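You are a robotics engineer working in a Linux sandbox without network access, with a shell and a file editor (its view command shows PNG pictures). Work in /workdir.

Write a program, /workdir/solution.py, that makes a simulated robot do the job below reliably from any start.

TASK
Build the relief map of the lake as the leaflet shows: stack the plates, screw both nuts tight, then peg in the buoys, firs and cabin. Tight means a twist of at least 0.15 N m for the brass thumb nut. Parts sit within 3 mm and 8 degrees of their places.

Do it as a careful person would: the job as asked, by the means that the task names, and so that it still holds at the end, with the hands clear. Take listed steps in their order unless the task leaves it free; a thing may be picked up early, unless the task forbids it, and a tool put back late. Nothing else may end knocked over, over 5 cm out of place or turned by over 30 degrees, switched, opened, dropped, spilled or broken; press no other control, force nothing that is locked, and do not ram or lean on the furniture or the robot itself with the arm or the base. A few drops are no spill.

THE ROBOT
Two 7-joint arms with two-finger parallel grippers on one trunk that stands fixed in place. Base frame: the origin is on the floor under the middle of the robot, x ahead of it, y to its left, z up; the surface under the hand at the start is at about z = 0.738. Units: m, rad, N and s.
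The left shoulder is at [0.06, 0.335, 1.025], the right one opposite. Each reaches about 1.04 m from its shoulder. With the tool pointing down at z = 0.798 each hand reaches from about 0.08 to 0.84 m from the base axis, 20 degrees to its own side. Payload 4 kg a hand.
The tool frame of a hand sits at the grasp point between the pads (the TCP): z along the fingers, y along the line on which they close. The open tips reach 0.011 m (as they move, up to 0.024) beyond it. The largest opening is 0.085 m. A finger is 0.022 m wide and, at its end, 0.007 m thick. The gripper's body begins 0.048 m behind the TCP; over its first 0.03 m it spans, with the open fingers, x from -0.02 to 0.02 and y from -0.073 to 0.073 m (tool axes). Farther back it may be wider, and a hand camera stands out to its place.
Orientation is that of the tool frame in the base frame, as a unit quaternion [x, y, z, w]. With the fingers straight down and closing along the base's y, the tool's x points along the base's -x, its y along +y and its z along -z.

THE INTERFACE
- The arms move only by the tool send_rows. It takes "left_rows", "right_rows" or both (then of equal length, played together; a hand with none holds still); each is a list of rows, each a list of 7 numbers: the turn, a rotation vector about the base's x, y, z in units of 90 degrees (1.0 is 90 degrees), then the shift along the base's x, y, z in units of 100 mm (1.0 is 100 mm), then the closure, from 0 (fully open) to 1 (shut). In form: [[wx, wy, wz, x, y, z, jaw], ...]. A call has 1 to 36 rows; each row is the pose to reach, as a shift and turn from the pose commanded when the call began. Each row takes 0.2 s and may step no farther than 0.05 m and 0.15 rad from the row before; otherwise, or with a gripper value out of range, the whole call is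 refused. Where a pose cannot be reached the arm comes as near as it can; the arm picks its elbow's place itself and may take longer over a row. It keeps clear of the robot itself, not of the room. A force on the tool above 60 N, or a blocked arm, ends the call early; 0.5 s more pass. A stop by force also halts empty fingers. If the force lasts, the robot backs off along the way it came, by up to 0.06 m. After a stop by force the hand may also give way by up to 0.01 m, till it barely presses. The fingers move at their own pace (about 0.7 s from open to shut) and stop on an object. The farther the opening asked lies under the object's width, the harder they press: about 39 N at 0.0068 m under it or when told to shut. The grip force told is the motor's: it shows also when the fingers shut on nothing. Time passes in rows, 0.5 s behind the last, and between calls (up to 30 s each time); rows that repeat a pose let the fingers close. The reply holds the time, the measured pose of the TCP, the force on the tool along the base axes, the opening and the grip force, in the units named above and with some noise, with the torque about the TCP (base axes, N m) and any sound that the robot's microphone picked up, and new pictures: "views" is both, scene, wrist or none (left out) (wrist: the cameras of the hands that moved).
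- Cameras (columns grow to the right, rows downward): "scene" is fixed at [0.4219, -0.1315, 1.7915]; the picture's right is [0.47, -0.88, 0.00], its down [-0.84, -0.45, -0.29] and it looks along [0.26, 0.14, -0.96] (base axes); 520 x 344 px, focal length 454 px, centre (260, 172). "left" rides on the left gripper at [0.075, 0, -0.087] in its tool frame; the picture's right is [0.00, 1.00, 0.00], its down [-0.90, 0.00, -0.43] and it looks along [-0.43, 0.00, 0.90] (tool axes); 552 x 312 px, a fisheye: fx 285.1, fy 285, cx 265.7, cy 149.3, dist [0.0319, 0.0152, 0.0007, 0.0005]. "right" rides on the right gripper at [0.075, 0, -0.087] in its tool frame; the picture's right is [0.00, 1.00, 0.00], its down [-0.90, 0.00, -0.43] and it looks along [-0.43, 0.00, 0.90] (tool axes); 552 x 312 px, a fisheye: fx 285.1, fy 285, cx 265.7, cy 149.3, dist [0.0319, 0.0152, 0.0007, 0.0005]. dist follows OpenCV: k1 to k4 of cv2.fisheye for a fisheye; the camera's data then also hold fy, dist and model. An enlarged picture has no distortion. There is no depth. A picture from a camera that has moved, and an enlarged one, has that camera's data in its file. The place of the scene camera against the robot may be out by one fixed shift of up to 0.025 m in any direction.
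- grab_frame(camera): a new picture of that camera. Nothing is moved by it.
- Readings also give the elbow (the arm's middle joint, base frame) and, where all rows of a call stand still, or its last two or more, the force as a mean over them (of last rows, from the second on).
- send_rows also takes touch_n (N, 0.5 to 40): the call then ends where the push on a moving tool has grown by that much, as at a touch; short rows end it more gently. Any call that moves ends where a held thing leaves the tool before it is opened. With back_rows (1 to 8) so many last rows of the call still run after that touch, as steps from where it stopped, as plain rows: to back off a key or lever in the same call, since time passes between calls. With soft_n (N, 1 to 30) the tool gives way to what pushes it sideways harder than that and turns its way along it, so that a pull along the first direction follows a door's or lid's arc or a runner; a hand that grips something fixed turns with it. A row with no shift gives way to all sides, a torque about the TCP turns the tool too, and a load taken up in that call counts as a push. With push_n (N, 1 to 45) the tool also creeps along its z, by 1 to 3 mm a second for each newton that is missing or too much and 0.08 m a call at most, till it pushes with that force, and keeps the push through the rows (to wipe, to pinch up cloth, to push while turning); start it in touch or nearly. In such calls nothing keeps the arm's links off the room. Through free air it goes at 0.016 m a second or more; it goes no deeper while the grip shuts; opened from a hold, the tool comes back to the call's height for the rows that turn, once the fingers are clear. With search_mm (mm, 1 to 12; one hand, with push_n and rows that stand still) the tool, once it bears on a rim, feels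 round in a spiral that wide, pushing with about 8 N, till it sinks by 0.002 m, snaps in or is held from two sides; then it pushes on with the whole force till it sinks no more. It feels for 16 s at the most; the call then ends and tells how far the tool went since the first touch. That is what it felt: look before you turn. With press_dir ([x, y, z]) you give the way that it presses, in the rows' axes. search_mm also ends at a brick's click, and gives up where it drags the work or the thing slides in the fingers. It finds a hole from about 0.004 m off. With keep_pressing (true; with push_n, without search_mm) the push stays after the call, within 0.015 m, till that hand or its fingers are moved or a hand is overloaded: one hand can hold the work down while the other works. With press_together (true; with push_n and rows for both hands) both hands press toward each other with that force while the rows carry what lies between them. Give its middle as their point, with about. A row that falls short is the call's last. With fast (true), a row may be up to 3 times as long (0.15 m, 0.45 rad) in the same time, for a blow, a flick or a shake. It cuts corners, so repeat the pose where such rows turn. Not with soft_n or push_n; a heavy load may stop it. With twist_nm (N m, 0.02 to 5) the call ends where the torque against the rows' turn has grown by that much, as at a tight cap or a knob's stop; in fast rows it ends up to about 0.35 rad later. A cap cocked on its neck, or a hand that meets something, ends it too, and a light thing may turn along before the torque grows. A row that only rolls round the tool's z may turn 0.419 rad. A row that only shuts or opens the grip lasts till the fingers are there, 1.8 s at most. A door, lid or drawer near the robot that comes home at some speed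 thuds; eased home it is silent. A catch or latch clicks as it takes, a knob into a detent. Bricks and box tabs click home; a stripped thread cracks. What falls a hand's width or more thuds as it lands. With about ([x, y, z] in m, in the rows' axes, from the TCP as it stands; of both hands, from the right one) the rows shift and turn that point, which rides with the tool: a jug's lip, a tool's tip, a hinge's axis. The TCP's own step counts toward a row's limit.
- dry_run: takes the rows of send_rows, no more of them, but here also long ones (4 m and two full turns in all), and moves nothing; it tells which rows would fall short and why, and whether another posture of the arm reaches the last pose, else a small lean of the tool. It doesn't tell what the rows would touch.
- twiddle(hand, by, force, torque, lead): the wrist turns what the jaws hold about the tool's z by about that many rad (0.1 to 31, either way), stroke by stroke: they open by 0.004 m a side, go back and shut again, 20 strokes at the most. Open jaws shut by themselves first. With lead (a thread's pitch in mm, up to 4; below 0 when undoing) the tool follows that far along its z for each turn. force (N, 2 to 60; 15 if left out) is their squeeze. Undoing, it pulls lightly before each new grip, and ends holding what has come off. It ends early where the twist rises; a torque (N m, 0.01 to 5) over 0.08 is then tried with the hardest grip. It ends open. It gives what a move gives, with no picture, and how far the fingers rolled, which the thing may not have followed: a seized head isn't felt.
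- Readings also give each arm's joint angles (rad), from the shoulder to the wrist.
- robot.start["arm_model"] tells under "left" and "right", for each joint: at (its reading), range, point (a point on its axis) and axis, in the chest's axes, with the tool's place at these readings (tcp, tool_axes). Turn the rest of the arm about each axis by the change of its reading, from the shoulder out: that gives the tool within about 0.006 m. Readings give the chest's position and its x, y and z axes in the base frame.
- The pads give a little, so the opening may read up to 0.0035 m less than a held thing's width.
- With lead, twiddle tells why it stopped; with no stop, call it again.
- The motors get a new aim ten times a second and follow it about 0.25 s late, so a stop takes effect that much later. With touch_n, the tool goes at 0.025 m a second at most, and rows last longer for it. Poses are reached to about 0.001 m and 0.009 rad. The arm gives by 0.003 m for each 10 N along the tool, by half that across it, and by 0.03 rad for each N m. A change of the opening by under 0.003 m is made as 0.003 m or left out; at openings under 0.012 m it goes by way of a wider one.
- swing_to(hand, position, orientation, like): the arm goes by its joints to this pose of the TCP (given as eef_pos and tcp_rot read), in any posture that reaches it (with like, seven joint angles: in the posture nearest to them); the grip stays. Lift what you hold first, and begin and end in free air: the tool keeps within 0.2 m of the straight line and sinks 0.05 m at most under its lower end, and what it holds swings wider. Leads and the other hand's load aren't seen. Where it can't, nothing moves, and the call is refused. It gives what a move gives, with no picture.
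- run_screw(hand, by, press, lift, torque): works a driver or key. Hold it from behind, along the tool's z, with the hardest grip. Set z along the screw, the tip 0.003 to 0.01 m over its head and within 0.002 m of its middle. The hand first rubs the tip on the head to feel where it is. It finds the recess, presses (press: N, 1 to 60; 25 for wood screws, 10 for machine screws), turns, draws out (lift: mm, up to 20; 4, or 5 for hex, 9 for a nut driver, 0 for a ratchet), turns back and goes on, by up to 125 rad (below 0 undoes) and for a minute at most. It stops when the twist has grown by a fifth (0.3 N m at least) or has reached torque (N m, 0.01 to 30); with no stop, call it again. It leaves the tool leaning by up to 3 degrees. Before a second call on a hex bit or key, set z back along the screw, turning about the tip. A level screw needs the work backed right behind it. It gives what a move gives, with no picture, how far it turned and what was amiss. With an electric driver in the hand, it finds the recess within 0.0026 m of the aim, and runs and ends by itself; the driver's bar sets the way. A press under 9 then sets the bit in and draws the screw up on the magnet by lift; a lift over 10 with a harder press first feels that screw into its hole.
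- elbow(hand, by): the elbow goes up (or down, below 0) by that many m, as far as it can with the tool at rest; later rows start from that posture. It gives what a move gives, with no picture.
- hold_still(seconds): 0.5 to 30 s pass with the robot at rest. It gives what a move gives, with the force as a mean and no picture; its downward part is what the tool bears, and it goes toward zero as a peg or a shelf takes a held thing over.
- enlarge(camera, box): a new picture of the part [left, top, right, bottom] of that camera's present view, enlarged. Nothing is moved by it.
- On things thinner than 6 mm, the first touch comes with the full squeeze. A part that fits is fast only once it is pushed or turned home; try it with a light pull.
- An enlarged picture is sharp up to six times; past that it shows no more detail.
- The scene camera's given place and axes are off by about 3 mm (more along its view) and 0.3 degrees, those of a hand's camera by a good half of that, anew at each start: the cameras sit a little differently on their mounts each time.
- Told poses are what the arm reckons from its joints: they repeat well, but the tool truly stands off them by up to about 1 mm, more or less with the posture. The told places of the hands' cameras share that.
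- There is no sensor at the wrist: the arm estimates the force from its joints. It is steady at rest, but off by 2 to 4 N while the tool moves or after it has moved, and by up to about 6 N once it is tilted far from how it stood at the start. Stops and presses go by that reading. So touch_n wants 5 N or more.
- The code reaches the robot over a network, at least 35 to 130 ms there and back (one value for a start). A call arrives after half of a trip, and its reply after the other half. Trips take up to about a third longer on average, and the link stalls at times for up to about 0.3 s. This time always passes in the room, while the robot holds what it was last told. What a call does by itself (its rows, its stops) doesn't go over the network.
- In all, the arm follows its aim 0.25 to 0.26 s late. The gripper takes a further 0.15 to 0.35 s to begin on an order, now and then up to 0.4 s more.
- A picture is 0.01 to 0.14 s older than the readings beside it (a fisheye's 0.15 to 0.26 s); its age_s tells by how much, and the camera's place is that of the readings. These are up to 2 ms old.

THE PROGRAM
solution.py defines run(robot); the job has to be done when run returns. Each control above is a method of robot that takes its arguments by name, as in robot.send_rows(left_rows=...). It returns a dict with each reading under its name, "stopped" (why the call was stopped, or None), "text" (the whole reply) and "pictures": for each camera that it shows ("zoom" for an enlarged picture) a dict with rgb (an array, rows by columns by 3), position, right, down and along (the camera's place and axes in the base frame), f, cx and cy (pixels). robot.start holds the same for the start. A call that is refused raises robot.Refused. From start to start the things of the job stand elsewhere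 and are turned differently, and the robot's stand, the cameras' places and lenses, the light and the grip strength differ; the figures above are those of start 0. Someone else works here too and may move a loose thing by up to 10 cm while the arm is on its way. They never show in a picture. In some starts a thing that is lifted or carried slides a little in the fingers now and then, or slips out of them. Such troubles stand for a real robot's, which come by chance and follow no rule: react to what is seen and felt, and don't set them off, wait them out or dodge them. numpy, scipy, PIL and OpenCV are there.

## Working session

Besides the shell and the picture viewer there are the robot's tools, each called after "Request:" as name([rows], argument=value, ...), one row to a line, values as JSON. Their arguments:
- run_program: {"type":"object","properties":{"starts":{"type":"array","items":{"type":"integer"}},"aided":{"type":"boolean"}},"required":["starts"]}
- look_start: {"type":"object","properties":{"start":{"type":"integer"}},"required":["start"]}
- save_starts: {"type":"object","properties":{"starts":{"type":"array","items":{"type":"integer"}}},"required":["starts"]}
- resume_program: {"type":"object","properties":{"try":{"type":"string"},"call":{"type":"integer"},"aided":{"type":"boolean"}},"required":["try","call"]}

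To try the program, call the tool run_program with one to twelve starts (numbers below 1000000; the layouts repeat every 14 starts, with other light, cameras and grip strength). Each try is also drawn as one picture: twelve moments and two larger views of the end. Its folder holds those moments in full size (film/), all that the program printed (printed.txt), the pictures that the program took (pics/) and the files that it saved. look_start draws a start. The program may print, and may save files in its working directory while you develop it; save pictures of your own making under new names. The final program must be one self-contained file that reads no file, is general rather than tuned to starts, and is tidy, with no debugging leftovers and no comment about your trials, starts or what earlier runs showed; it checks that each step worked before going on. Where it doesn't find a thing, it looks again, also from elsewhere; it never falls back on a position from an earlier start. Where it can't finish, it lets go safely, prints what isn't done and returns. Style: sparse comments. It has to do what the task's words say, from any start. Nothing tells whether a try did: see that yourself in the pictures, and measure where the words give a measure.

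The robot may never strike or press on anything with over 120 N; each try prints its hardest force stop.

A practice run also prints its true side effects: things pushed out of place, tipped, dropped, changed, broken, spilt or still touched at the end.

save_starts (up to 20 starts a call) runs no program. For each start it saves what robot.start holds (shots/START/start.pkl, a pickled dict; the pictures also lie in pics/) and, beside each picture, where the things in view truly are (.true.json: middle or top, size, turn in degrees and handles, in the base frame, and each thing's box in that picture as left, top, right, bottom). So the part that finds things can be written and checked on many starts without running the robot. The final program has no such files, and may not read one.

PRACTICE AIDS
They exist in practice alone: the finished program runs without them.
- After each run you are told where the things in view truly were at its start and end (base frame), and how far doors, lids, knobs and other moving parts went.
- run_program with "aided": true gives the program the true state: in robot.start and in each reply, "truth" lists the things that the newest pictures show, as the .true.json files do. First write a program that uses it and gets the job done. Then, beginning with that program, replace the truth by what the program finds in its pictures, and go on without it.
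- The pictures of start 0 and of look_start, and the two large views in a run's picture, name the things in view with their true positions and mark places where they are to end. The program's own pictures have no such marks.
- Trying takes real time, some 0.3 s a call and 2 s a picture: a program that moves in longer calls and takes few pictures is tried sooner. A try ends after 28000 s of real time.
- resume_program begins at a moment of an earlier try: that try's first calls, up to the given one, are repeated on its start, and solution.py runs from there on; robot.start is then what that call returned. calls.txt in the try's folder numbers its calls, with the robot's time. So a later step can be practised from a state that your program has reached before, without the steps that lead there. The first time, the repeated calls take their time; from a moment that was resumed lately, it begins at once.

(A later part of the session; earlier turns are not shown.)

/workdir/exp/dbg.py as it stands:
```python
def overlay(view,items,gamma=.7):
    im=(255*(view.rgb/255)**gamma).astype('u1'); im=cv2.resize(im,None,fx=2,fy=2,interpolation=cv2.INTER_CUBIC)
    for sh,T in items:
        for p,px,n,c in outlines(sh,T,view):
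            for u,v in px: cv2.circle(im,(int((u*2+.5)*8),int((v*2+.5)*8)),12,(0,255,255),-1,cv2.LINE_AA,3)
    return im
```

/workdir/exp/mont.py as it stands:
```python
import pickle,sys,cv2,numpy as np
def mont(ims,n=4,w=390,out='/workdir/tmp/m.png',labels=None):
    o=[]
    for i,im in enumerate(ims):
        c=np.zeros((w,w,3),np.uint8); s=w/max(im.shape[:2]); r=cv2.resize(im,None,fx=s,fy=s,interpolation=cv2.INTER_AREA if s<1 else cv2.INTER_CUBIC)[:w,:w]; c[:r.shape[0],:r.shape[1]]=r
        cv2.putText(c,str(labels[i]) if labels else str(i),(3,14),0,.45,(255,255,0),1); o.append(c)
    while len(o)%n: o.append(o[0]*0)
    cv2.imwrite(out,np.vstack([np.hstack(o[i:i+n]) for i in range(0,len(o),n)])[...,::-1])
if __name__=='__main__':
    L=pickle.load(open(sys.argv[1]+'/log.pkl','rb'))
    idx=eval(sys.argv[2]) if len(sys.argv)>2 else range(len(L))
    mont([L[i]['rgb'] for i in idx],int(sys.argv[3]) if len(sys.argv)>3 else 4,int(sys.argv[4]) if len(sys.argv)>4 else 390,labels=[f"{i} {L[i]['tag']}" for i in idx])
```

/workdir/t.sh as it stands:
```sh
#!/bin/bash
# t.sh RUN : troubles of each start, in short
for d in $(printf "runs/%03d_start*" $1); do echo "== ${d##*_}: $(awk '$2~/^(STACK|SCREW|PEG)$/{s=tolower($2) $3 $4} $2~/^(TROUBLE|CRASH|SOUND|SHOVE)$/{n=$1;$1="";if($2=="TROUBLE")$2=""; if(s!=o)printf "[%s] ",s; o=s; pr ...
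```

```bash
cd /workdir && ls runs/026_start56 | head -20; grep -o "brass thumb nut middle[^;]*" -r runs/026_start56/*.txt | head; cat src/f_plan.py
```

```text
calls.txt
film
film.png
log.pkl
notes.txt
pics
printed.txt
solution.py
SLACK = 8 * MM
RELEASE = 5 * MM


@dataclass
class Grip:
    """A thing's pose in the tool frame, and its width between the fingers."""
    hold: np.ndarray
    width: float
    cost: float = 0.0
    thing: Thing = None

    @property
    def bulk(self):
        return [apply(self.hold, solid) for solid in BULK[self.thing.kind]]


@dataclass(eq=False)
class Target:
    """Poses, in a board's frame, any of which will do; entry is the height there at which the thing meets its seat."""
    board: Thing
    poses: np.ndarray
    costs: np.ndarray = 0.0
    entry: float = None
    turning: bool = False

    def in_world(self):
        return self.board.pose @ self.poses if self.board else self.poses

    def holds(self, part, margin=2.2 * MM):
        seat = self.in_world()[0]
        askew = abs(wrap(2 * (yaw_of(part.pose) - yaw_of(seat)))) / 2 if part.kind == "cabin" else 0
        return apart(part.pose, seat)[0] < margin and max(tilt_of(part.pose), askew) < 7 * DEG


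@dataclass
class Plan:
    cost: float
    arm: Arm
    grip: Grip
    source: np.ndarray
    target: Target
    choice: int

    @property
    def goal(self):
        return self.target.in_world()[self.choice]


def twins(kind, T):
    """The poses in which a thing looks the same as at T."""
    step = 360 if kind in PLATES else 180 if kind == "cabin" else 15
    if step == 15 and tilt_of(T) > 3 * DEG:
        T = T @ pose(R=rot(z=np.arctan2(T[2, 1], T[2, 0])))
    return np.array([T @ pose(R=rot(z=degrees * DEG)) for degrees in range(0, 360, step)])


def part_grips(kind):
    low, high, widths = GRIP_BANDS[kind]
    for (spin, width), angle in itertools.product(widths.items(), range(-180, 180, 5)):
        R = tool_axes(0, angle * DEG).T @ rot(z=spin * DEG)
        tip = tip_depth(width * MM) / MM
        for x, inset in itertools.product((-8, -4, 0, 4, 8), range(-3, 7)):
            foot = np.array([x, 0, tip - inset]) - R[:, 2] * (low + high) / 2
            band = foot + np.outer(np.linspace(low, high, 60), R[:, 2])
            depths = (tip - band[:, 2]) * (abs(band[:, 0]) < 10.5)
            contact = (high - low) * np.mean(depths > 0)
            if contact > 3.8 and depths.max() > 1.9:
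                yield Grip(pose(foot * MM, R), width * MM, (6 / contact) ** 2 + (x / 16) ** 2 + (2 / depths.max()) ** 3)


def plate_grips(name):
    """One finger in the lake and the other on the outer edge."""
    for quarter in range(4):
        side = rot(z=quarter * 90 * DEG)
        shore = SHORES[name] @ side[:2, :2]
        half = HALF_SIZE[name][1 - quarter % 2]
        near = shore[np.roll(shore, -1, 0)[:, 0] > shore[:, 0]]
        near = near[np.argsort(near[:, 0])]
        for along in np.arange(near[0, 0] + 13, near[-1, 0] - 11, 2):
            rims = half + np.interp([along - 11, along + 11], *near.T)
            width, slope = rims.max(), np.ptp(rims) / 22
            if width > 72 or slope > 0.13:
                continue
            tip = tip_depth(width * MM) / MM
            pad = box(np.linspace(-11, 11, 23), [0], tip - np.arange(20))
            for heading, lean, lift in itertools.product((0, 180), range(-20, 25, 5), (1, 2)):
                R = tool_axes(heading * DEG, lean * DEG)
                points = pad @ R.T
                height = lift - points[:, 2].min()
                sunk = points[points[:, 2] + height < 8, 0]
                tool = pose(np.array([along - (sunk.min() + sunk.max()) / 2, width / 2 - half, height]) * MM, R)
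                cost = 12 * slope + (along / 45) ** 2 + 4 * (quarter % 2) + (lean / 12) ** 4 + 0.5 * (lift - 1)
                yield Grip(inverse(pose(R=side) @ tool), width * MM, cost)


@cache
def grips_of(kind):
    grips = list(plate_grips(kind) if kind in PLATES else part_grips(kind))
    return grips, np.array([inverse(grip.hold) for grip in grips])


def undersides(boxes, spacing):
    """Points on those faces of the hand's boxes that can look down."""
    points = []
    for sides in boxes:
        x, y, z = (np.linspace(*ends, int(np.ptp(ends) / spacing) + 2) for ends in sides)
        points += [box(x, y, z[-1:]), box(sides[0], y, z[:-1])]
    return np.vstack(points) * MM


@cache
def hand_points(millimetres):
    fingers = finger_boxes(millimetres * MM)
    return undersides(fingers[:4], 3.6), np.r_[undersides(fingers[4:] + BODY_BOXES[:4], 13), undersides(BODY_BOXES[4:], 30)]


def crowding(maps, tools, openings):
    """A cost for how near each tool pose comes to other things; infinite where it touches."""
    hands = [hand_points(round(opening / MM)) for opening in openings]
    fingers, body = apply_each(tools, np.vstack([hand[0] for hand in hands])), apply_each(tools, hands[-1][1])
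    hits = [(World.grid.read(image, points) > points[..., 2]).any(1)
            for image, points in zip(maps, (fingers, fingers, fingers, body))]
    return np.where(hits[0] | hits[3], np.inf, 0.8 * hits[1] + 0.3 * hits[2])


def cheapest(maps, tools, costs, openings):
    """The least of the costs once crowding is added, and its index."""
    best = (np.inf, None)
    order = np.argsort(costs)[:np.isfinite(costs).sum()]
    for begin in range(0, len(order), 12):
        batch = order[begin:begin + 12]
        if costs[batch[0]] >= best[0]:
            break
        totals = costs[batch] + crowding(maps, tools[batch], openings)
        if totals.min() < best[0]:
            best = (totals.min(), batch[np.argmin(totals)])
    return best


def effort(arm, tools_on_thing, poses):
    """The cost of reaching a thing, for each grip and each of its poses."""
    if len(poses) > 48:
        return np.hstack([effort(arm, tools_on_thing, half) for half in np.array_split(poses, 2)])
    upward = np.einsum("pi,gij->gpj", poses[:, 2, :3], tools_on_thing[:, :3, :3])
    lean = np.arctan2(upward[..., 0], -upward[..., 2]) / DEG
    grip, place = np.nonzero((abs(upward[..., 1]) < 0.25) & (lean > -51) & (lean < 62))
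    costs = np.full(lean.shape, np.inf)
    if len(grip):
        costs[grip, place] = arm.strain(poses[place] @ tools_on_thing[grip]) + ((lean[grip, place] - 5) / 64) ** 2
    return costs


class Access:
    """What it costs an arm to hold a thing at a target, grip by grip; crowding is added on demand."""

    def __init__(self, arm, kind, target, maps, gaps):
        self.poses, self.maps, self.gaps = target.in_world(), maps, np.array(gaps)
        self.grips, self.tools = grips_of(kind)
        self.costs = np.float32(effort(arm, self.tools, self.poses) + target.costs)
        if target.turning:
            self.costs = maximum_filter1d(self.costs, 7, axis=1, mode="wrap")
        self.bounds, self.choices = self.costs.min(1, initial=np.inf), {}

    def settle(self, index):
        if index not in self.choices:
            self.bounds[index], self.choices[index] = cheapest(
                self.maps, self.poses @ self.tools[index], self.costs[index], self.grips[index].width + self.gaps)
        return self.bounds[index]


class Planner:
    """Chooses grips and ways for one thing among all the others."""

    def __init__(self, world, arms, thing=None, ignored=()):
        self.world, self.arms, self.thing = world, arms, thing
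        self.heights = world.heights(without=[thing, *ignored])
        self.here = thing and Target(None, twins(thing.kind, thing.pose))
        self.accesses = {}

    @staticmethod
    def padded(heights):
        return [cv2.dilate(heights, kernel) + above * MM for kernel, above in
                ((np.ones((3, 3), np.uint8), 0.5), (disc(3), 0.9), (disc(5), 0.9), (disc(9), 5))]

    @cached_property
    def round_goal(self):
        return self.padded(self.heights)

    @cached_property
    def round_source(self):
        """Next to the thing, the height at which it was seen counts for more than that of its support."""
        heights = self.heights.copy()
        foot = np.vstack(self.thing.bulk)[:, 2].min()
        heights[abs(heights - foot) < 2.5 * MM] = foot
        if self.thing.kind in PLATES:
            for solid in self.thing.bulk:
                self.world.grid.cover(heights, solid)
        return self.padded(heights)

    def access(self, arm, target):
        kind = self.thing.kind
        if (arm, target) not in self.accesses:
            if target is self.here:
                maps, gaps = self.round_source, [SLACK] if kind in PLATES else [0, SLACK]
            else:
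                maps, gaps = self.round_goal, [0, RELEASE if target.board else SLACK]
            self.accesses[arm, target] = Access(arm, kind, target, maps, gaps)
        return self.accesses[arm, target]

    def transfer(self, targets, start=None, limit=np.inf):
        """The best way to bring the thing to one of the targets in one go, or None."""
        grips, tools = grips_of(self.thing.kind)
        best = None
        for target, arm in itertools.product(targets, self.arms):
            taking, placing = self.access(arm, start or self.here), self.access(arm, target)
            bounds = taking.bounds + placing.bounds + [grip.cost for grip in grips]
            for index in np.argsort(bounds):
                if bounds[index] >= limit:
                    break
                first, second = (placing, taking) if start else (taking, placing)
                cost = grips[index].cost + first.settle(index)
                if cost + second.bounds[index] < limit and cost + second.settle(index) < limit:
                    limit = cost + second.bounds[index]
                    best = Plan(limit, arm, grips[index], taking.poses[taking.choices[index]] @ tools[index],
                                target, placing.choices[index])
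        return best

    def blockers(self, plan, parts):
        """The parts that the hand would come too near."""
        tools = np.array([plan.source, plan.goal @ inverse(plan.grip.hold)])
        hand = apply_each(tools, np.vstack(hand_points(round((plan.grip.width + SLACK) / MM)))).reshape(-1, 3)
        return [part for part in parts if cdist(np.vstack(part.bulk), hand).min() < 8 * MM]

    def placing(self, arm, target):
        """Which of the target's poses suits the thing as it is held, or None."""
        tool, goals, width = inverse(arm.load.hold), target.in_world(), arm.load.width
        costs = effort(arm, tool[None], goals)[0] + target.costs
        return cheapest(self.round_goal, pose(1.5 * MM * UP) @ goals @ tool, costs, [width, width + RELEASE])[1]

    def free_poses(self, turns):
        """Poses in which the thing, turned in one of these ways, would lie on the bare table with room round it."""
        world, kind = self.world, self.thing.kind
        room = cv2.distanceTransform(world.tabletop & (self.heights < world.table + MM), cv2.DIST_L2, 3) * MM
        points = box(np.linspace(-0.1, 0.1, 15), np.linspace(-0.07, 0.07, 11), [0]) if kind in PLATES else SHAPES[kind].points
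        poses = np.array([shifted(T, (x, y, 0)) for T in [resting(kind, R, np.zeros(2), world.table) for R in turns]
                          for x in np.arange(0.33, 0.8, 0.03) for y in np.arange(-0.48, 0.5, 0.03)])
        return poses[world.grid.read(room, apply_each(poses, points)).min(1) > (0.015 if kind in PLATES else 0.03)]

    def refuge(self, arm):
        """A tool pose near by that sets the load down on the table, however it is held."""
        load = arm.load
        turns = [rot(z=degrees * DEG) @ (arm.aim @ load.hold)[:3, :3] for degrees in range(0, 360, 15)]
        tools = self.free_poses(turns) @ inverse(load.hold)
        for _ in range(8 if len(tools) else 0):
            costs = arm.strain(tools) + 3 * np.linalg.norm(tools[:, :2, 3] - (0.5, 0), axis=1)
            _, best = cheapest(self.round_goal, tools, costs, [load.width + RELEASE])
            if best is not None:
                return tools[best]
            tools[:, 2, 3] += 3 * MM
        raise Trouble("there is no room to set the load down")

    def stroke(self, arm, tool, axis, back=True):
        """Poses of a clockwise turn about an upright axis, through the tool pose, as long as arm and room allow."""
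        ends = []
        for way in (1 if back else 0, -1):
            angles = way * np.arange(0, 85, 5) * DEG
            poses = np.array([turned(tool, rot(z=angle), axis) for angle in angles[1:]])
            poses[:, 2, 3] += 2 * MM
            free = np.isfinite(arm.strain(poses) + crowding(self.round_goal, poses, [NUT + SLACK]))
            ends.append(angles[np.cumprod(free).sum()])
        return [turned(tool, rot(z=ends[0] - share * np.ptp(ends)), axis) for share in [0, *eased(np.ptp(ends) / 0.12)]]

    def rolling_grip(self, arm, heading, foot):
        """The most upright tool pose that has a nut on its axis, with the pads as deep as the plate allows."""
        leans = np.arange(-30, 31, 2) * DEG
        top, tips = GRIP_BANDS["nut"][1] * MM, (2 + 14 * abs(np.sin(leans))) * MM
        tools = np.array([pose(foot + (top + tip) / 2 * UP, tool_axes(heading, lean)) @ pose(((top - tip) / 2 - tip_depth(NUT)) * UP)
                          for lean, tip in zip(leans, tips)])
        _, best = cheapest(self.round_goal, tools, arm.strain(tools) + 12 * abs(leans), [NUT + SLACK])
        if best is None:
            raise Trouble("there is no way to try the nut")
        return tools[best]

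    def haul(self):
        """An arm, a pose of its shut fingers in a plate's lake, and a free way to draw the plate within reach."""
        plate, world = self.thing, self.world
        ways = at_height(np.vstack([circle(24) * length for length in np.arange(0.03, 0.17, 0.015)]), 0)
        points = apply(plate.pose, box(np.linspace(-0.1, 0.1, 41), np.linspace(-0.07, 0.07, 29), [0]))
        swept = np.array([world.grid.read(self.heights, points + np.linspace(0.2, 1.1, 8)[:, None, None] * way) for way in ways])
        pushing = (swept > world.table + 2 * MM).mean((1, 2)) * 100 + (swept > world.table + 0.011).any((1, 2)) * 5
        ends = np.array([shifted(plate.pose, 0.85 * way) for way in ways])
        tips = pose(-tip_depth(0) * UP)
        options = [(pose(apply(plate.pose, np.r_[LAKE, 2 + 11 * np.sin(lean)] * MM), tool_axes(heading, lean)) @ tips, lean)
                   for heading in np.arange(-90, 91, 15) * DEG for lean in np.arange(0, 45, 5) * DEG]
        tools, leans = map(np.array, zip(*options))
        choices = []
        for arm in self.arms:
            costs = effort(arm, grips_of(plate.kind)[1], ends) + [[grip.cost] for grip in grips_of(plate.kind)[0]]
            costs = costs.min(0) + pushing + 8 * np.linalg.norm(ways, axis=1)
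            cost, best = cheapest(self.round_source, tools, arm.strain(tools) + 2 * leans, [0])
            if cost + costs.min() < np.inf:
                choices.append((cost + costs.min(), arm, tools[best], ways[np.argmin(costs)]))
        if not choices:
            raise Trouble(f"the {plate.kind} plate is out of reach")
        _, arm, tool, way = min(choices, key=lambda choice: choice[0])
        toward = way / np.linalg.norm(way)
        play = np.max((SHORES[plate.kind] - LAKE) @ (toward @ plate.pose[:3, :2])) * MM - 8 * MM
        return arm, tool, way + play * toward

    def nudge(self):
        """An arm, a pose of its shut fingers beside a hemmed-in part, and a way to push the part into the open."""
        part, points, lengths = self.thing, np.vstack(self.thing.bulk), np.arange(0, 0.17, 0.005)
        room = cv2.distanceTransform(np.uint8(self.heights < part.centre[2] - 2 * MM), cv2.DIST_L2, 3) * MM
        choices = []
        for degrees, aside, quarter, lean in itertools.product(range(0, 360, 15), range(-8, 9, 4), range(4), (0, 20 * DEG)):
            bearing = yaw_of(self.world.top.pose) + degrees * DEG
            axes = rot(z=bearing)
            behind, _, below = ((points - part.centre) @ axes).min(0)
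            tips = part.centre + axes @ [behind - 17 * MM, aside * MM, below + (2.5 + 11 * np.sin(lean)) * MM]
            tool = pose(tips, tool_axes(bearing + quarter * 90 * DEG, lean)) @ pose(-tip_depth(0) * UP)
            if np.isinf(crowding(self.round_source, tool[None], [0])):
                continue
            ways = np.outer(lengths, axes[:, 0])
            path = np.array([shifted(tool, way) for way in ways])
            hemmed = 600 * np.maximum(0.035 - self.world.grid.read(room, part.centre + ways - 0.01 * axes[:, 0]), 0)
            near = crowding(self.round_source, path, [0])
            for arm in self.arms:
                costs = np.maximum.accumulate(arm.strain(path) + near) + hemmed + 10 * lengths + (aside / 8) ** 2 + lean
                end = 4 + np.argmin(costs[4:])
                choices.append((costs[end], arm, tool, ways[end]))
        cost, *choice = min(choices, key=lambda choice: choice[0], default=[np.inf])
        if np.isinf(cost):
            raise Trouble(f"there is no way to get at the {part.kind} part")
        return choice

    def detour(self, targets, stations, limit):
        """The first leg of the best way by one of the stations, or None."""
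        best, found = None, 0
        for station in stations:
            first = self.transfer([station], limit=limit - 0.3)
            second = first and self.transfer(targets, station, limit - first.cost)
            if second:
                first.cost += second.cost
                best, limit = first, first.cost
            for arm in self.arms:
                del self.accesses[arm, station]
            found += best is not None
            if found > 40:
                break
        return best

    def safe_height(self, arm, path):
        """The height of the tool at which hand and load clear everything along a path."""
        heights = cv2.dilate(np.maximum(self.heights, self.world.table + 0.047), np.ones((31, 31), np.uint8))
        points = [*hand_points(round(arm.opening / MM)), *hand_points(round((1 - arm.jaw) * FULL_OPENING / MM))]
        if arm.load:
            points += arm.load.bulk + [solid.mean(0) for solid in arm.load.bulk]
        path = np.array(path)
        points = apply_each(path, np.vstack(points))
        return min((self.world.grid.read(heights, points) - points[..., 2] + path[:, 2:3, 3]).max() + 0.015, 1.15)
```

```bash
cd /workdir && cat src/d_world.py
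```

```text
class Grid:
    """Square cells over the table; rows run along the base's y and columns along its x."""

    corner = np.array([0.0, -0.9])

    def __init__(self, cell):
        self.cell = cell
        self.shape = (round(1.8 / cell), round(1.3 / cell))

    def points(self, z):
        rows, columns = np.indices(self.shape, np.float32) * self.cell
        return np.dstack([columns + self.corner[0], rows + self.corner[1], np.full(self.shape, z)])

    def cells(self, points):
        return np.int32(np.clip((points[..., :2] - self.corner) / self.cell + 0.5, 0, np.array(self.shape[::-1]) - 1))

    def read(self, image, points):
        cells = self.cells(points)
        return image[cells[..., 1], cells[..., 0]]

    def cover(self, image, solid):
        """Raises the cells under a convex solid to its top."""
        cells = self.cells(solid)
        low, high = cells.min(0), cells.max(0) + 1
        patch = image[low[1]:high[1], low[0]:high[0]]
        inside = cv2.fillConvexPoly(np.zeros(patch.shape, np.uint8), cv2.convexHull(cells - low), 1) > 0
        patch[inside] = np.maximum(patch[inside], solid[:, 2].max())

    def mosaic(self, views, images, z):
        """The mean of the images, laid on the level z."""
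        points = self.points(z)
        total, count = np.zeros((2, *self.shape), np.float32)
        for view, image in zip(views, images):
            pixels, seen = np.float32(view.project(points)), np.float32(1 - view.hidden)
            total += cv2.remap(cv2.blur(image * seen, (3, 3)), pixels, None, cv2.INTER_LINEAR)
            count += cv2.remap(seen, pixels, None, cv2.INTER_LINEAR)
        return total / np.maximum(count, 1)


def disc(radius):
    return cv2.getStructuringElement(cv2.MORPH_ELLIPSE, (2 * round(radius) + 1,) * 2)


def board_evidence(name, view):
    if name == "rack":
        light = np.log(cv2.GaussianBlur(view.rgb[..., 0], (0, 0), 1) + 6)
        dots = cv2.morphologyEx(light, cv2.MORPH_BLACKHAT, np.ones((17, 17))) > 0.5
        return np.float32(dots & (cv2.blur(view.mask(("wood",)), (21, 21)) > 0.5))
    return view.mask({"base": ("walnut", "patch"), "leaflet": ("white", "grey")}.get(name, (name,)))


def board_template(name):
    """Where the evidence for a board should and should not be, in mm about the middle of the picture."""
    half = 240 if name == "leaflet" else 140
    image = np.zeros((2 * half + 1, 2 * half + 1), np.float32)
    if name == "rack":
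        areas = [(circle(12) * 3.5 + hole + [aside, 0], -0.5 if aside else 1)
                 for hole in RACK_HOLES + [RACK_SLOT] for aside in (-15, 0, 15)]
    elif name == "leaflet":
        areas = [(rectangle(230, 20), -1), (rectangle(210, 10) + [0, 10], 1)]
    else:
        areas = [(rectangle(112, 82), -2), (rectangle(100, 70), 1)] + ([(SHORES[name], -1)] if name in PLATES else [])
    for polygon, value in areas:
        cv2.fillPoly(image, [np.int32(polygon + half)], value)
    return cv2.GaussianBlur(image, (0, 0), 1.5) / np.sum(image > 0)


class Thing:
    def __init__(self, kind, T):
        self.kind, self.pose = kind, T
        self.score = 0.0

    @property
    def centre(self):
        return apply(self.pose, SHAPES[self.kind].centre)

    @property
    def upright(self):
        return tilt_of(self.pose) < 10 * DEG

    @property
    def bulk(self):
        return [apply(self.pose, points) for points in BULK[self.kind]]

    def painted(self, colour):
        return [apply(self.pose, points) for points, colours in SHAPES[self.kind].solids if colours == colour]


def bulk_of(things):
    return [solid for thing in things for solid in thing.bulk]


def colour_of(kind):
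    return SHAPES[kind].solids[0][1]


def resting(kind, R, xy, level):
    """The pose of a thing turned by R that rests on the level with its middle over xy."""
    lowest = (np.vstack(BULK[kind]) @ R[2]).min()
    return pose(np.r_[xy[:2] - (R @ SHAPES[kind].centre)[:2], level - lowest], R)


def centred(part, pixel, view):
    """Moves a part, at its height, until the middle of its coloured area lies on the pixel."""
    corner = np.int32(pixel - 0.04 * view.scale(part.centre))
    drawn = cv2.moments(view.draw(part.painted(colour_of(part.kind)), corner, 2 * np.int32(pixel - corner)))
    middle = corner + np.array([drawn["m10"], drawn["m01"]]) / max(drawn["m00"], 1)
    part.pose[:3, 3] += view.on_plane(pixel, part.centre[2]) - view.on_plane(middle, part.centre[2])
    return part


def overlap(part, views, masks):
    """Intersection over union between a part's expected picture and the pixels of its colour near it."""
    common = either = 0.0
    for view, mask in zip(views, masks):
        pixel, scale = view.project(part.centre), view.scale(part.centre)
        if view.shows(pixel):
            low, high = np.int32(np.clip(pixel + np.c_[[-0.026, 0.026]] * scale, 0, view.size))
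            window = np.s_[low[1]:high[1], low[0]:high[0]]
            drawn, walls = (view.draw(part.painted(colour), low, high - low) & (1 - view.hidden[window])
                            for colour in (colour_of(part.kind), DARK))
            if walls.any():
                dark = np.uint8(view.mask(DARK + ("red",))[window])
                either += np.count_nonzero(walls > dark) / scale ** 2 / 2
                drawn &= 1 - (dark > mask[window]) * cv2.dilate(walls, disc(0.002 * scale))
            seen = mask[window] & cv2.dilate(drawn, np.ones((int(0.008 * scale) | 1,) * 2, np.uint8))
            common += np.count_nonzero(drawn & seen) / scale ** 2
            either += np.count_nonzero(drawn | seen) / scale ** 2
    return common / max(either, 1e-9)


class World:
    """Where things are believed to be."""

    grid = Grid(1 * MM)

    def __init__(self, table):
        self.table = table
        self.boards = {}
        self.stack = ["base"]
        self.loose = []
        self.fitted = {}
        self.tabletop = None

    @property
    def parts(self):
        return self.loose + list(self.fitted.values())

    @property
    def top(self):
        return self.boards[self.stack[-1]]

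    @property
    def next_seat(self):
        return self.boards["base"].pose @ pose(sum(THICKNESS[name] for name in self.stack) * UP)

    def search_board(self, name, views, level):
        """Finds a board anywhere in the views; gives its pose and how well it fits."""
        grid = Grid(2 * MM if name == "rack" else 4 * MM)
        evidence = grid.mosaic(views, [board_evidence(name, view) for view in views], level + THICKNESS.get(name, 0))
        template, shrink = board_template(name), MM / grid.cell
        half = len(template) // 2
        side = 2 * round(half * shrink) + 1
        remote = 0
        if name == "rack" and name in self.boards:
            remote = 0.5 * np.linalg.norm(grid.points(level) - self.boards[name].pose[:3, 3], axis=2)
        guesses = []
        for degrees in range(-130, -50, 2) if name == "leaflet" else range(0, 360 if name in PLATES else 180, 3):
            warp = cv2.getRotationMatrix2D((half, half), -degrees, shrink)
            warp[:, 2] += side // 2 - half
            scores = cv2.filter2D(evidence, -1, cv2.warpAffine(template, warp, (side, side)))
            _, score, _, cell = cv2.minMaxLoc(scores - remote)
            guesses.append((score, cell, degrees))
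        _, cell, degrees = max(guesses)
        place = np.r_[grid.corner + np.array(cell) * grid.cell, level]
        near = [view for view in views if view.shows(view.project(place), -120)]
        lift, tilt = (0.02, 10 * DEG) if name in PLATES else (0.001, 0.1 * DEG)
        spread = [0.02, 0.02, lift, tilt, tilt, 10 * DEG]
        fits = [fit(SHAPES[name], pose(place, rot(z=(degrees + flip) * DEG)), near,
                    4 * MM if name == "rack" else 12 * MM, spread) for flip in ((0,) if name == "leaflet" else (0, 180))]
        return max(fits, key=lambda result: result[1])

    def find_board(self, name, views):
        """Looks for a board where it was, then anywhere; tells whether it was found."""
        fits, level = [], self.table
        if name in self.boards:
            lift, tilt = (3 * MM, DEG) if name not in self.stack else (0.3 * MM, 0.1 * DEG)
            fits.append(self.fit_board(self.boards[name], views, 5 * MM, [3 * MM, 3 * MM, lift, tilt, tilt, DEG]))
        if name in self.stack:
            level += 2 * MM + sum(THICKNESS[lower] for lower in self.stack[:-1])
        for raised in (0, 0.02, 0.045) if name in PLATES and name not in self.stack else (0,):
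            if all(quality < (0.3 if name == "rack" else 0.7) for _, quality in fits):
                fits.append(self.search_board(name, views, level + raised))
        T, quality = max(fits, key=lambda result: result[1])
        found = quality > (0.15 if name in ("leaflet", "rack") else 0.4)
        if found:
            self.set_board(name, T)
        return found

    def set_board(self, name, T):
        """Notes a new pose; what is stacked with the board or pegged into it goes along."""
        board = self.boards.setdefault(name, Thing(name, T))
        change = (levelled(T) if name in self.stack or name == "rack" else T) @ inverse(board.pose)
        stack = [self.boards[other] for other in self.stack if other in self.boards] + list(self.fitted.values())
        for thing in stack if name in self.stack else [board]:
            thing.pose = change @ thing.pose

    def add_to_stack(self, plate):
        plate.pose = levelled(plate.pose)
        plate.pose[2, 3] = self.next_seat[2, 3]
        self.stack.append(plate.kind)

    def fit_board(self, board, views, reach, spread, load=()):
        """Fits the edges of a board that nothing above it hides."""
        higher = self.stack[self.stack.index(board.kind) + 1:] if board.kind in self.stack else []
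        shape, covers = SHAPES[board.kind], bulk_of(self.parts + [self.boards[name] for name in higher])
        if board.kind == "base" and higher:
            shape, covers = SHAPES["posts"], bulk_of(self.parts)
        views = [view.behind(covers + [apply(view.tool, solid) for solid in load]) for view in views]
        return fit(shape, board.pose, views, reach, spread)

    def refine_board(self, board, views, load=()):
        stacked = board.kind in self.stack
        top = self.top if stacked else board
        tilt = 0.1 * DEG if stacked or board.kind == "rack" else 3 * DEG
        T, quality = self.fit_board(top, views, (4 if top.kind == "rack" else 6) * MM, [3 * MM] * 3 + [tilt, tilt, 2 * DEG], load)
        if quality < 0.58:
            raise Trouble(f"the {top.kind} board is not where it was")
        self.set_board(top.kind, T)
        if board is not top:
            board.pose, _ = self.fit_board(board, views, 2 * MM, [MM, MM, 0.02 * MM, 1e-4, 1e-4, 0.3 * DEG], load)

    def refine_part(self, part, views):
        found = [other for other in self.detect(colour_of(part.kind), views)
                 if other.kind == part.kind and np.linalg.norm(other.centre - part.centre) < 0.02]
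        if not found:
            raise Trouble(f"the {part.kind} part is not where it was")
        seen = min(found, key=lambda other: np.linalg.norm(other.centre - part.centre))
        tilt = (0.05 if seen.upright else 3) * DEG
        part.pose, _ = fit(SHAPES[part.kind], seen.pose, views, 2.5 * MM, [3 * MM] * 3 + [tilt, tilt, 3 * DEG])

    def refine_seated(self, part, views):
        def in_front(view):
            reach = np.linalg.norm(part.centre - view.eye)
            return bulk_of(other for other in self.parts if np.linalg.norm(other.centre - view.eye) < reach)

        tilt = (0.5 if part.kind == "nut" else 3) * DEG
        T, quality = fit(SHAPES[part.kind], part.pose, [view.behind(in_front(view)) for view in views], 3 * MM,
                         [2 * MM] * 3 + [tilt, tilt, 5 * DEG])
        part.pose = T
        return quality > 0.4

    def rings(self, kind):
        """The rings, printed round the holes, that share a buoy's colour."""
        return [apply(self.boards[plate].pose, at_height(circle(12) * 5.3 + hole, 8) * MM)
                for part, plate, hole in PLACES if part == kind and kind in BUOYS and plate in self.boards]

    def fix(self, place, part):
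        self.loose.remove(part)
        self.fitted[place] = part

    def levels(self, point, radius=0.0):
        """The heights on which something could stand at the point and round it."""
        points = point + at_height(np.r_[[[0, 0]], circle(8) * radius], 0)
        heights = np.full(len(points), self.table)
        for name, board in self.boards.items():
            if name == "leaflet":
                continue
            local = apply(inverse(board.pose), points)[:, :2] / MM
            on = np.all(abs(local) < HALF_SIZE[name], 1)
            top = np.full(len(points), apply(board.pose, np.r_[local[0] * MM, THICKNESS[name]])[2])
            holes = [place for _, plate, place in PLACES if plate == name]
            for hole in RACK_HOLES + [RACK_SLOT] if name == "rack" else holes + POSTS:
                top[0] -= PIN * (np.linalg.norm(local[0] - hole) < 2 + radius / MM)
            if name in PLATES:
                on &= [cv2.pointPolygonTest(np.float32(SHORES[name]), tuple(xy), False) < 0 for xy in local]
            heights = np.where(on, np.maximum(heights, top), heights)
        return heights

    def at_rest(self, kinds, pixel, view, mask):
        """Parts that could stand or lie where a view shows a spot of their colour."""
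        top = self.levels(view.on_plane(pixel, self.table + 0.035), 0.02).max()
        heights = [self.levels(view.on_plane(pixel, z + 0.015), 0.008) for z in (self.table, top)]
        for kind in kinds:
            for level, (about_x, about_y) in itertools.product(np.unique(np.round(heights, 3)), RESTS[kind]):
                turns = range(0, 360, 15) if about_x or about_y else range(0, 180, 15) if kind == "cabin" else [0]
                parts = []
                for degrees in turns:
                    R = rot(z=degrees * DEG) @ rot(about_x * DEG, about_y * DEG)
                    part = centred(Thing(kind, resting(kind, R, view.on_plane(pixel, level + 0.012), level)), pixel, view)
                    if abs(self.levels(part.centre, 0.004) - level).min() > 0.002:
                        break
                    parts.append(part)
                yield from sorted(parts, key=lambda part: -overlap(part, [view], [mask]))[:2]

    def askew(self, kinds, pixel, view, views, masks):
        """Parts at any tilt, at the depth on which the views agree."""
        points = np.array([view.on_plane(pixel, self.table + z) for z in np.arange(0.006, 0.075, 0.002)])
        votes = sum(cv2.remap(cv2.GaussianBlur(np.float32(mask), (0, 0), 0.006 * other.scale(points[0])),
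                              np.float32(other.project(points))[None], None, cv2.INTER_LINEAR)
                    for other, mask in zip(views, masks))
        for kind, tilt, degrees in itertools.product(kinds, range(20, 180, 20), range(0, 360, 20)):
            for spin in range(0, 180, 30) if kind == "cabin" else [0]:
                part = Thing(kind, pose(R=rot(z=degrees * DEG) @ rot(y=tilt * DEG) @ rot(z=spin * DEG)))
                part.pose[:3, 3] = points[np.argmax(votes)] - part.painted(colour_of(kind))[0].mean(0)
                yield centred(part, pixel, view)

    def explain(self, kinds, pixel, view, views, masks):
        """The part that best explains a spot of colour in one view, or None."""
        def fitted(parts, spread, doubt):
            for part in sorted(parts, key=lambda part: -overlap(part, views, masks) - 0.1 * part.upright)[:4]:
                part.pose, _ = fit(SHAPES[part.kind], part.pose, views, 2.5 * MM, spread)
                part.score = overlap(part, views, masks) - doubt * (not part.upright)
                yield part

        parts = list(fitted(self.at_rest(kinds, pixel, view, masks[views.index(view)]),
                            [2 * MM, 2 * MM, 0.5 * MM, 0.1 * DEG, 0.1 * DEG, 8 * DEG], 0.05))
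        if all(part.score < 0.75 for part in parts) and np.ptp([other.eye for other in views], axis=0).max() > 0.03:
            parts += fitted(self.askew(kinds, pixel, view, views, masks), np.repeat([3 * MM, 12 * DEG], 3), 0.12)
        return max(parts, key=lambda part: part.score, default=None)

    def detect(self, colour, views):
        """All loose parts of a colour that the views show."""
        kinds = [kind for kind in COUNTS if colour_of(kind) == colour]
        known = [solid for part in self.fitted.values() for solid in part.painted(colour)]
        if "leaflet" in self.boards:
            known.append(apply(self.boards["leaflet"].pose, SHAPES["leaflet"].points))
        scales = [view.scale(view.on_plane(view.size / 2, self.table)) for view in views]
        masks = [np.uint8(view.mask(colour)) & (1 - view.hidden) & (1 - cv2.dilate(view.draw(known), disc(0.003 * scale)))
                 for view, scale in zip(views, scales)]
        unexplained = [mask.copy() for mask in masks]
        parts = []
        for _ in range(24):
            spots = []
            for index, (view, scale) in enumerate(zip(views, scales)):
                solid = cv2.morphologyEx(unexplained[index], cv2.MORPH_OPEN, disc(0.002 * scale))
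                count, labels, stats, middles = cv2.connectedComponentsWithStats(solid)
                for label in range(1, count):
                    area = stats[label, cv2.CC_STAT_AREA] / (scale * MM) ** 2
                    if 40 < area < 1500 and self.grid.read(self.tabletop, view.on_plane(middles[label], self.table + 0.02)):
                        whole = view.shows(middles[label] + circle(8) * 0.012 * scale).all()
                        spots.append((area + 1500 * whole, index, middles[label], labels == label))
            if not spots:
                break
            _, index, pixel, spot = max(spots, key=lambda item: item[0])
            place = views[index].on_plane(pixel, self.table + 0.02)
            near = [i for i, view in enumerate(views) if i == index or view.shows(view.project(place), 15)]
            part = self.explain(kinds, pixel, views[index], [views[i] for i in near], [masks[i] for i in near])
            if part and part.score > 0.45 and all(np.linalg.norm(part.centre - other.centre) > 0.01 for other in parts):
                parts.append(part)
                for view, scale, mask in zip(views, scales, unexplained):
                    mask &= 1 - cv2.dilate(view.draw(part.bulk), disc(0.002 * scale))
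            else:
                unexplained[index][spot] = 0
        return sorted(parts, key=lambda part: -part.score)

    def map_table(self, views):
        wood = Grid(4 * MM).mosaic(views, [view.mask(("wood",)) for view in views], self.table)
        bare = np.uint8((cv2.resize(wood, self.grid.shape[::-1]) > 0.5) | (self.heights() > self.table + MM))
        _, areas = cv2.connectedComponents(cv2.morphologyEx(bare, cv2.MORPH_CLOSE, np.ones((55, 55), np.uint8)))
        largest = areas == np.bincount(areas[areas > 0], minlength=2).argmax()
        self.tabletop = cv2.erode(np.uint8(largest), np.ones((51, 51), np.uint8))

    def missing(self, kind):
        return COUNTS[kind] - sum(part.kind == kind for part in self.parts)

    def update(self, views):
        """Finds everything anew; gives the names of what was not found."""
        self.loose = []
        lost = [name for name in PLATES if name not in self.stack and not self.find_board(name, views)]
        plates = [self.boards[name] for name in PLATES if name not in self.stack + lost]
        if plates and "base" not in self.boards:
            self.table = np.median([plate.pose[2, 3] for plate in plates])
        covering = [plate for plate in plates if "base" in self.boards and apart(plate.pose, self.next_seat)[0] < 0.09]
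        for plate in covering:
            if close_to(plate.pose, self.next_seat, 4 * MM, 2.5 * DEG):
                self.add_to_stack(plate)
        lost += [name for name in self.stack[-1:] * (not covering) + ["rack", "leaflet"] if not self.find_board(name, views)]
        self.map_table(views)
        for place, part in list(self.fitted.items()):
            near = [view for view in views if view.shows(view.project(part.centre))]
            if place in PLACES and near and overlap(part, near, [np.uint8(view.mask(colour_of(part.kind))) for view in near]) < 0.3:
                del self.fitted[place]
        for colour in dict.fromkeys(colour_of(kind) for kind in COUNTS if self.missing(kind)):
            for part in self.detect(colour, views):
                if self.missing(part.kind):
                    self.loose.append(part)
        return lost + [kind for kind in COUNTS if self.missing(kind)]

    def heights(self, without=()):
        """The height of whatever is uppermost, cell by cell."""
        image = np.full(self.grid.shape, self.table, np.float32)
        for solid in bulk_of(thing for thing in self.parts + list(self.boards.values()) if thing not in without):
            self.grid.cover(image, solid)
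        return image
```

```bash
cd /workdir && cat exp/r7.py; cat exp/seel.py
```

```text
CAP = 4600
RNG = np.random.default_rng(int(time.time() * 1e6) % 2**31)
DROPPED = set()
_enter = Job.enter
def enter(self, plan, depth):
    arm = plan.arm; kind = arm.load.thing.kind; n = len(self.steps_left())
    if plan.target.board.kind != 'rack' and n in (11, 10, 8, 6, 4, 2, 1) and n not in DROPPED:
        DROPPED.add(n)
        if RNG.random() < .75:
            top = self.world.top.pose[:3, 3]
            where = RNG.random() < .65
            xy = top[:2] + (RNG.uniform(-1, 1, 2) * [.04, .06] if where else [-.09, 0] + RNG.uniform(-1, 1, 2) * [.02, .08])
            now = (arm.aim @ arm.load.hold)[:3, 3]
            self.travel(arm, shifted(arm.aim, np.r_[xy - now[:2], 0]))
            arm.set_opening(arm.load.width + .02); arm.load = None
            raise Trouble(f'DROP {kind} ' + ('lake' if where else 'gap'))
    return _enter(self, plan, depth)
Job.enter = enter
_peg = Job.peg
def peg(self, place):
    if self.failures > 4:
        c = [p for p in self.world.loose if p.kind == place[0]]
        if c:
            p = min(c, key=lambda p: np.linalg.norm(p.centre - self.world.top.centre) + .2 * p.upright)
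            note('TROUBLE SKIPPED', desc(p)); return self.world.fix(place, p)
    return _peg(self, place)
Job.peg = peg
_roll = Arm.roll
LADDER = []
def roll(self, angle, torque):
    home = self.aim
    ok = _roll(self, angle, torque)
    if ok: LADDER.append(1)
    if ok and len(LADDER) == 3:
        self.move(home); self.set_opening(0); grip = self.squeeze; self.set_opening(NUT + SLACK); out = []
        for ratio in (.0065, .007, .0075, .008, .009):
            self.move(home); out.append(_roll(self, .3, ratio * grip))
        note('TROUBLE LADDER', grip, ''.join('.T'[int(o)] for o in out))
    return ok
Arm.roll = roll
import pickle,time,sys,glob,os; sys.path.insert(0,"/workdir/exp")
for n in sorted(os.listdir('/workdir/src')): exec(compile(open(f'/workdir/src/{n}').read(),f'src/{n}','exec'))
exec(open('/workdir/exp/dbg.py').read())
from mont import mont
np.set_printoptions(suppress=True,linewidth=200)
pal={'wood':(200,170,120),'purple':(120,0,200),'blue':(0,80,255),'teal':(0,220,220),'green':(100,220,60),'fir':(0,90,0),'red':(255,0,0),'white':(255,255,255),'yellow':(255,255,0),'brass':(255,160,0),'knurl':(255,0,255),'walnut':(110,60,40),'brown':(60,30,0),'patch':(0,0,90),'grey':(110,110,110)}
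PAL=np.array([pal.get(c[0],(0,0,0)) for c in COLOURS],'u1')
def mm(v): return np.round(np.array(v)/MM,1).tolist()
def dpose(A,B): return f"d{mm(A[:3,3]-B[:3,3])} r{np.round(rotvec(A[:3,:3]@B[:3,:3].T)/DEG,1).tolist()}"
class Run:
    def __init__(s,r):
        s.dir=r if os.path.isdir(r) else glob.glob('/workdir/runs/%03d_start%s'%(int(r.split('/')[0]),r.split('/')[1]))[0]
        s.L=pickle.load(open(s.dir+'/log.pkl','rb')); s.files=sorted(glob.glob(s.dir+'/pics/*_zoom.png'),key=lambda f:int(os.path.basename(f).split('_')[0]))
    def view(s,i):
        P,a,c=s.L['views'][i]; P=dict(P)
        P['rgb']=cv2.imdecode(s.L['jpg'][P['n']],1) if 'jpg' in s.L else cv2.imread(s.files[P['n']-s.L['n']])[...,::-1]
        return View(P,*a)
    def refit(s,i):
        name,g,T,vs,a,k=s.L['fits'][i]; return fit(SHAPES[name],g,[s.view(v) for v in vs],*a,**k)
def labim(v): return (PAL[v.labels]*(1-.6*v.hidden[...,None])).astype('u1')
import zlib
def fake_job(blob=None):
    job=Job.__new__(Job); job.world=World(.738); job.random=np.random.default_rng(0); job.tight=set(); job.setbacks=Counter(); job.wound=Counter(); job.arms=[]
    for side,sg in (('left',1),('right',-1)):
        a=Arm.__new__(Arm); a.side=side; a.sign=sg; a.shoulder=np.array([.06,.335*sg,1.025]); a.load=None; a.whim=0; job.arms.append(a)
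    if blob:
        S=pickle.loads(zlib.decompress(blob)); w=job.world; vars(w).update(S['w'])
        w.boards={k:Thing(k,T) for k,T in S['boards'].items()}; w.loose=[Thing(*p) for p in S['loose']]; w.fitted={k:Thing(*p) for k,p in S['fitted'].items()}; job.tight=S['tight']
    return job
_d=open('/workdir/exp/dev.py').read(); exec(_d[_d.index('def desc'):_d.index('def trace')])
```

```bash
cd /workdir && ./t.sh 27 | cut -c1-130 | awk '{k=$0; sub(/^ *#[0-9]+ */,"",k); if(k!=p) print; p=k}' | head -120
```

```text
== start64: [screw(-85,-55)] #382 LADDER 34.9 T....; [screw(85,55)] #406 SOUND {'heard': 'thud'}; #406 DROP nut lake; #438 SHOVE n
== start65: [stackteal] #167 white buoy has slipped; [screw(-85,-55)] #431 LADDER 30.5 TT..T; [screw(85,55)] #463 DROP nut lake; #
== start66: [stackpurple] #62 left arm was stopped: stopped in row 8 (left hand): held thi; [stackblue] #123 right hand did not ar
== start67: [stackteal] #161 left hand did not arrive: stopped in row 16 (left hand): for; [screw(-85,-55)] #401 LADDER 26.5 ..T..
== start68: [stackpurple] #76 left hand did not arrive: out of reach; #113 left hand did not arrive: stopped in row 8 (left hand):
== start69: [stackpurple] #37 left hand did not arrive: out of reach; [screw(-85,-55)] #417 LADDER 34.1 .....; [screw(85,55)] #448
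== start70: [screw(-85,-55)] #243 nut has moved; #419 LADDER 24.4 TT..T; [screw(85,55)] #443 SOUND {'heard': 'thud'}; #443 DROP nu
== start71: [screw(-85,-55)] #208 nut has moved; #409 LADDER 25.4 T.TT.; [screw(85,55)] #433 DROP nut lake; [peg(yellow,blue,(54.5
== start72: [screw(-85,-55)] #441 LADDER 38.0 T....; #524 nut is not tight; #732"; [screw(85,55)] #804 DROP nut lake; #827 SHOVE n
== start73: [stackblue] #163 left hand did not arrive: out of reach; [screw(-85,-55)] #457 LADDER 25.3 .....; [screw(85,55)] #481 
```

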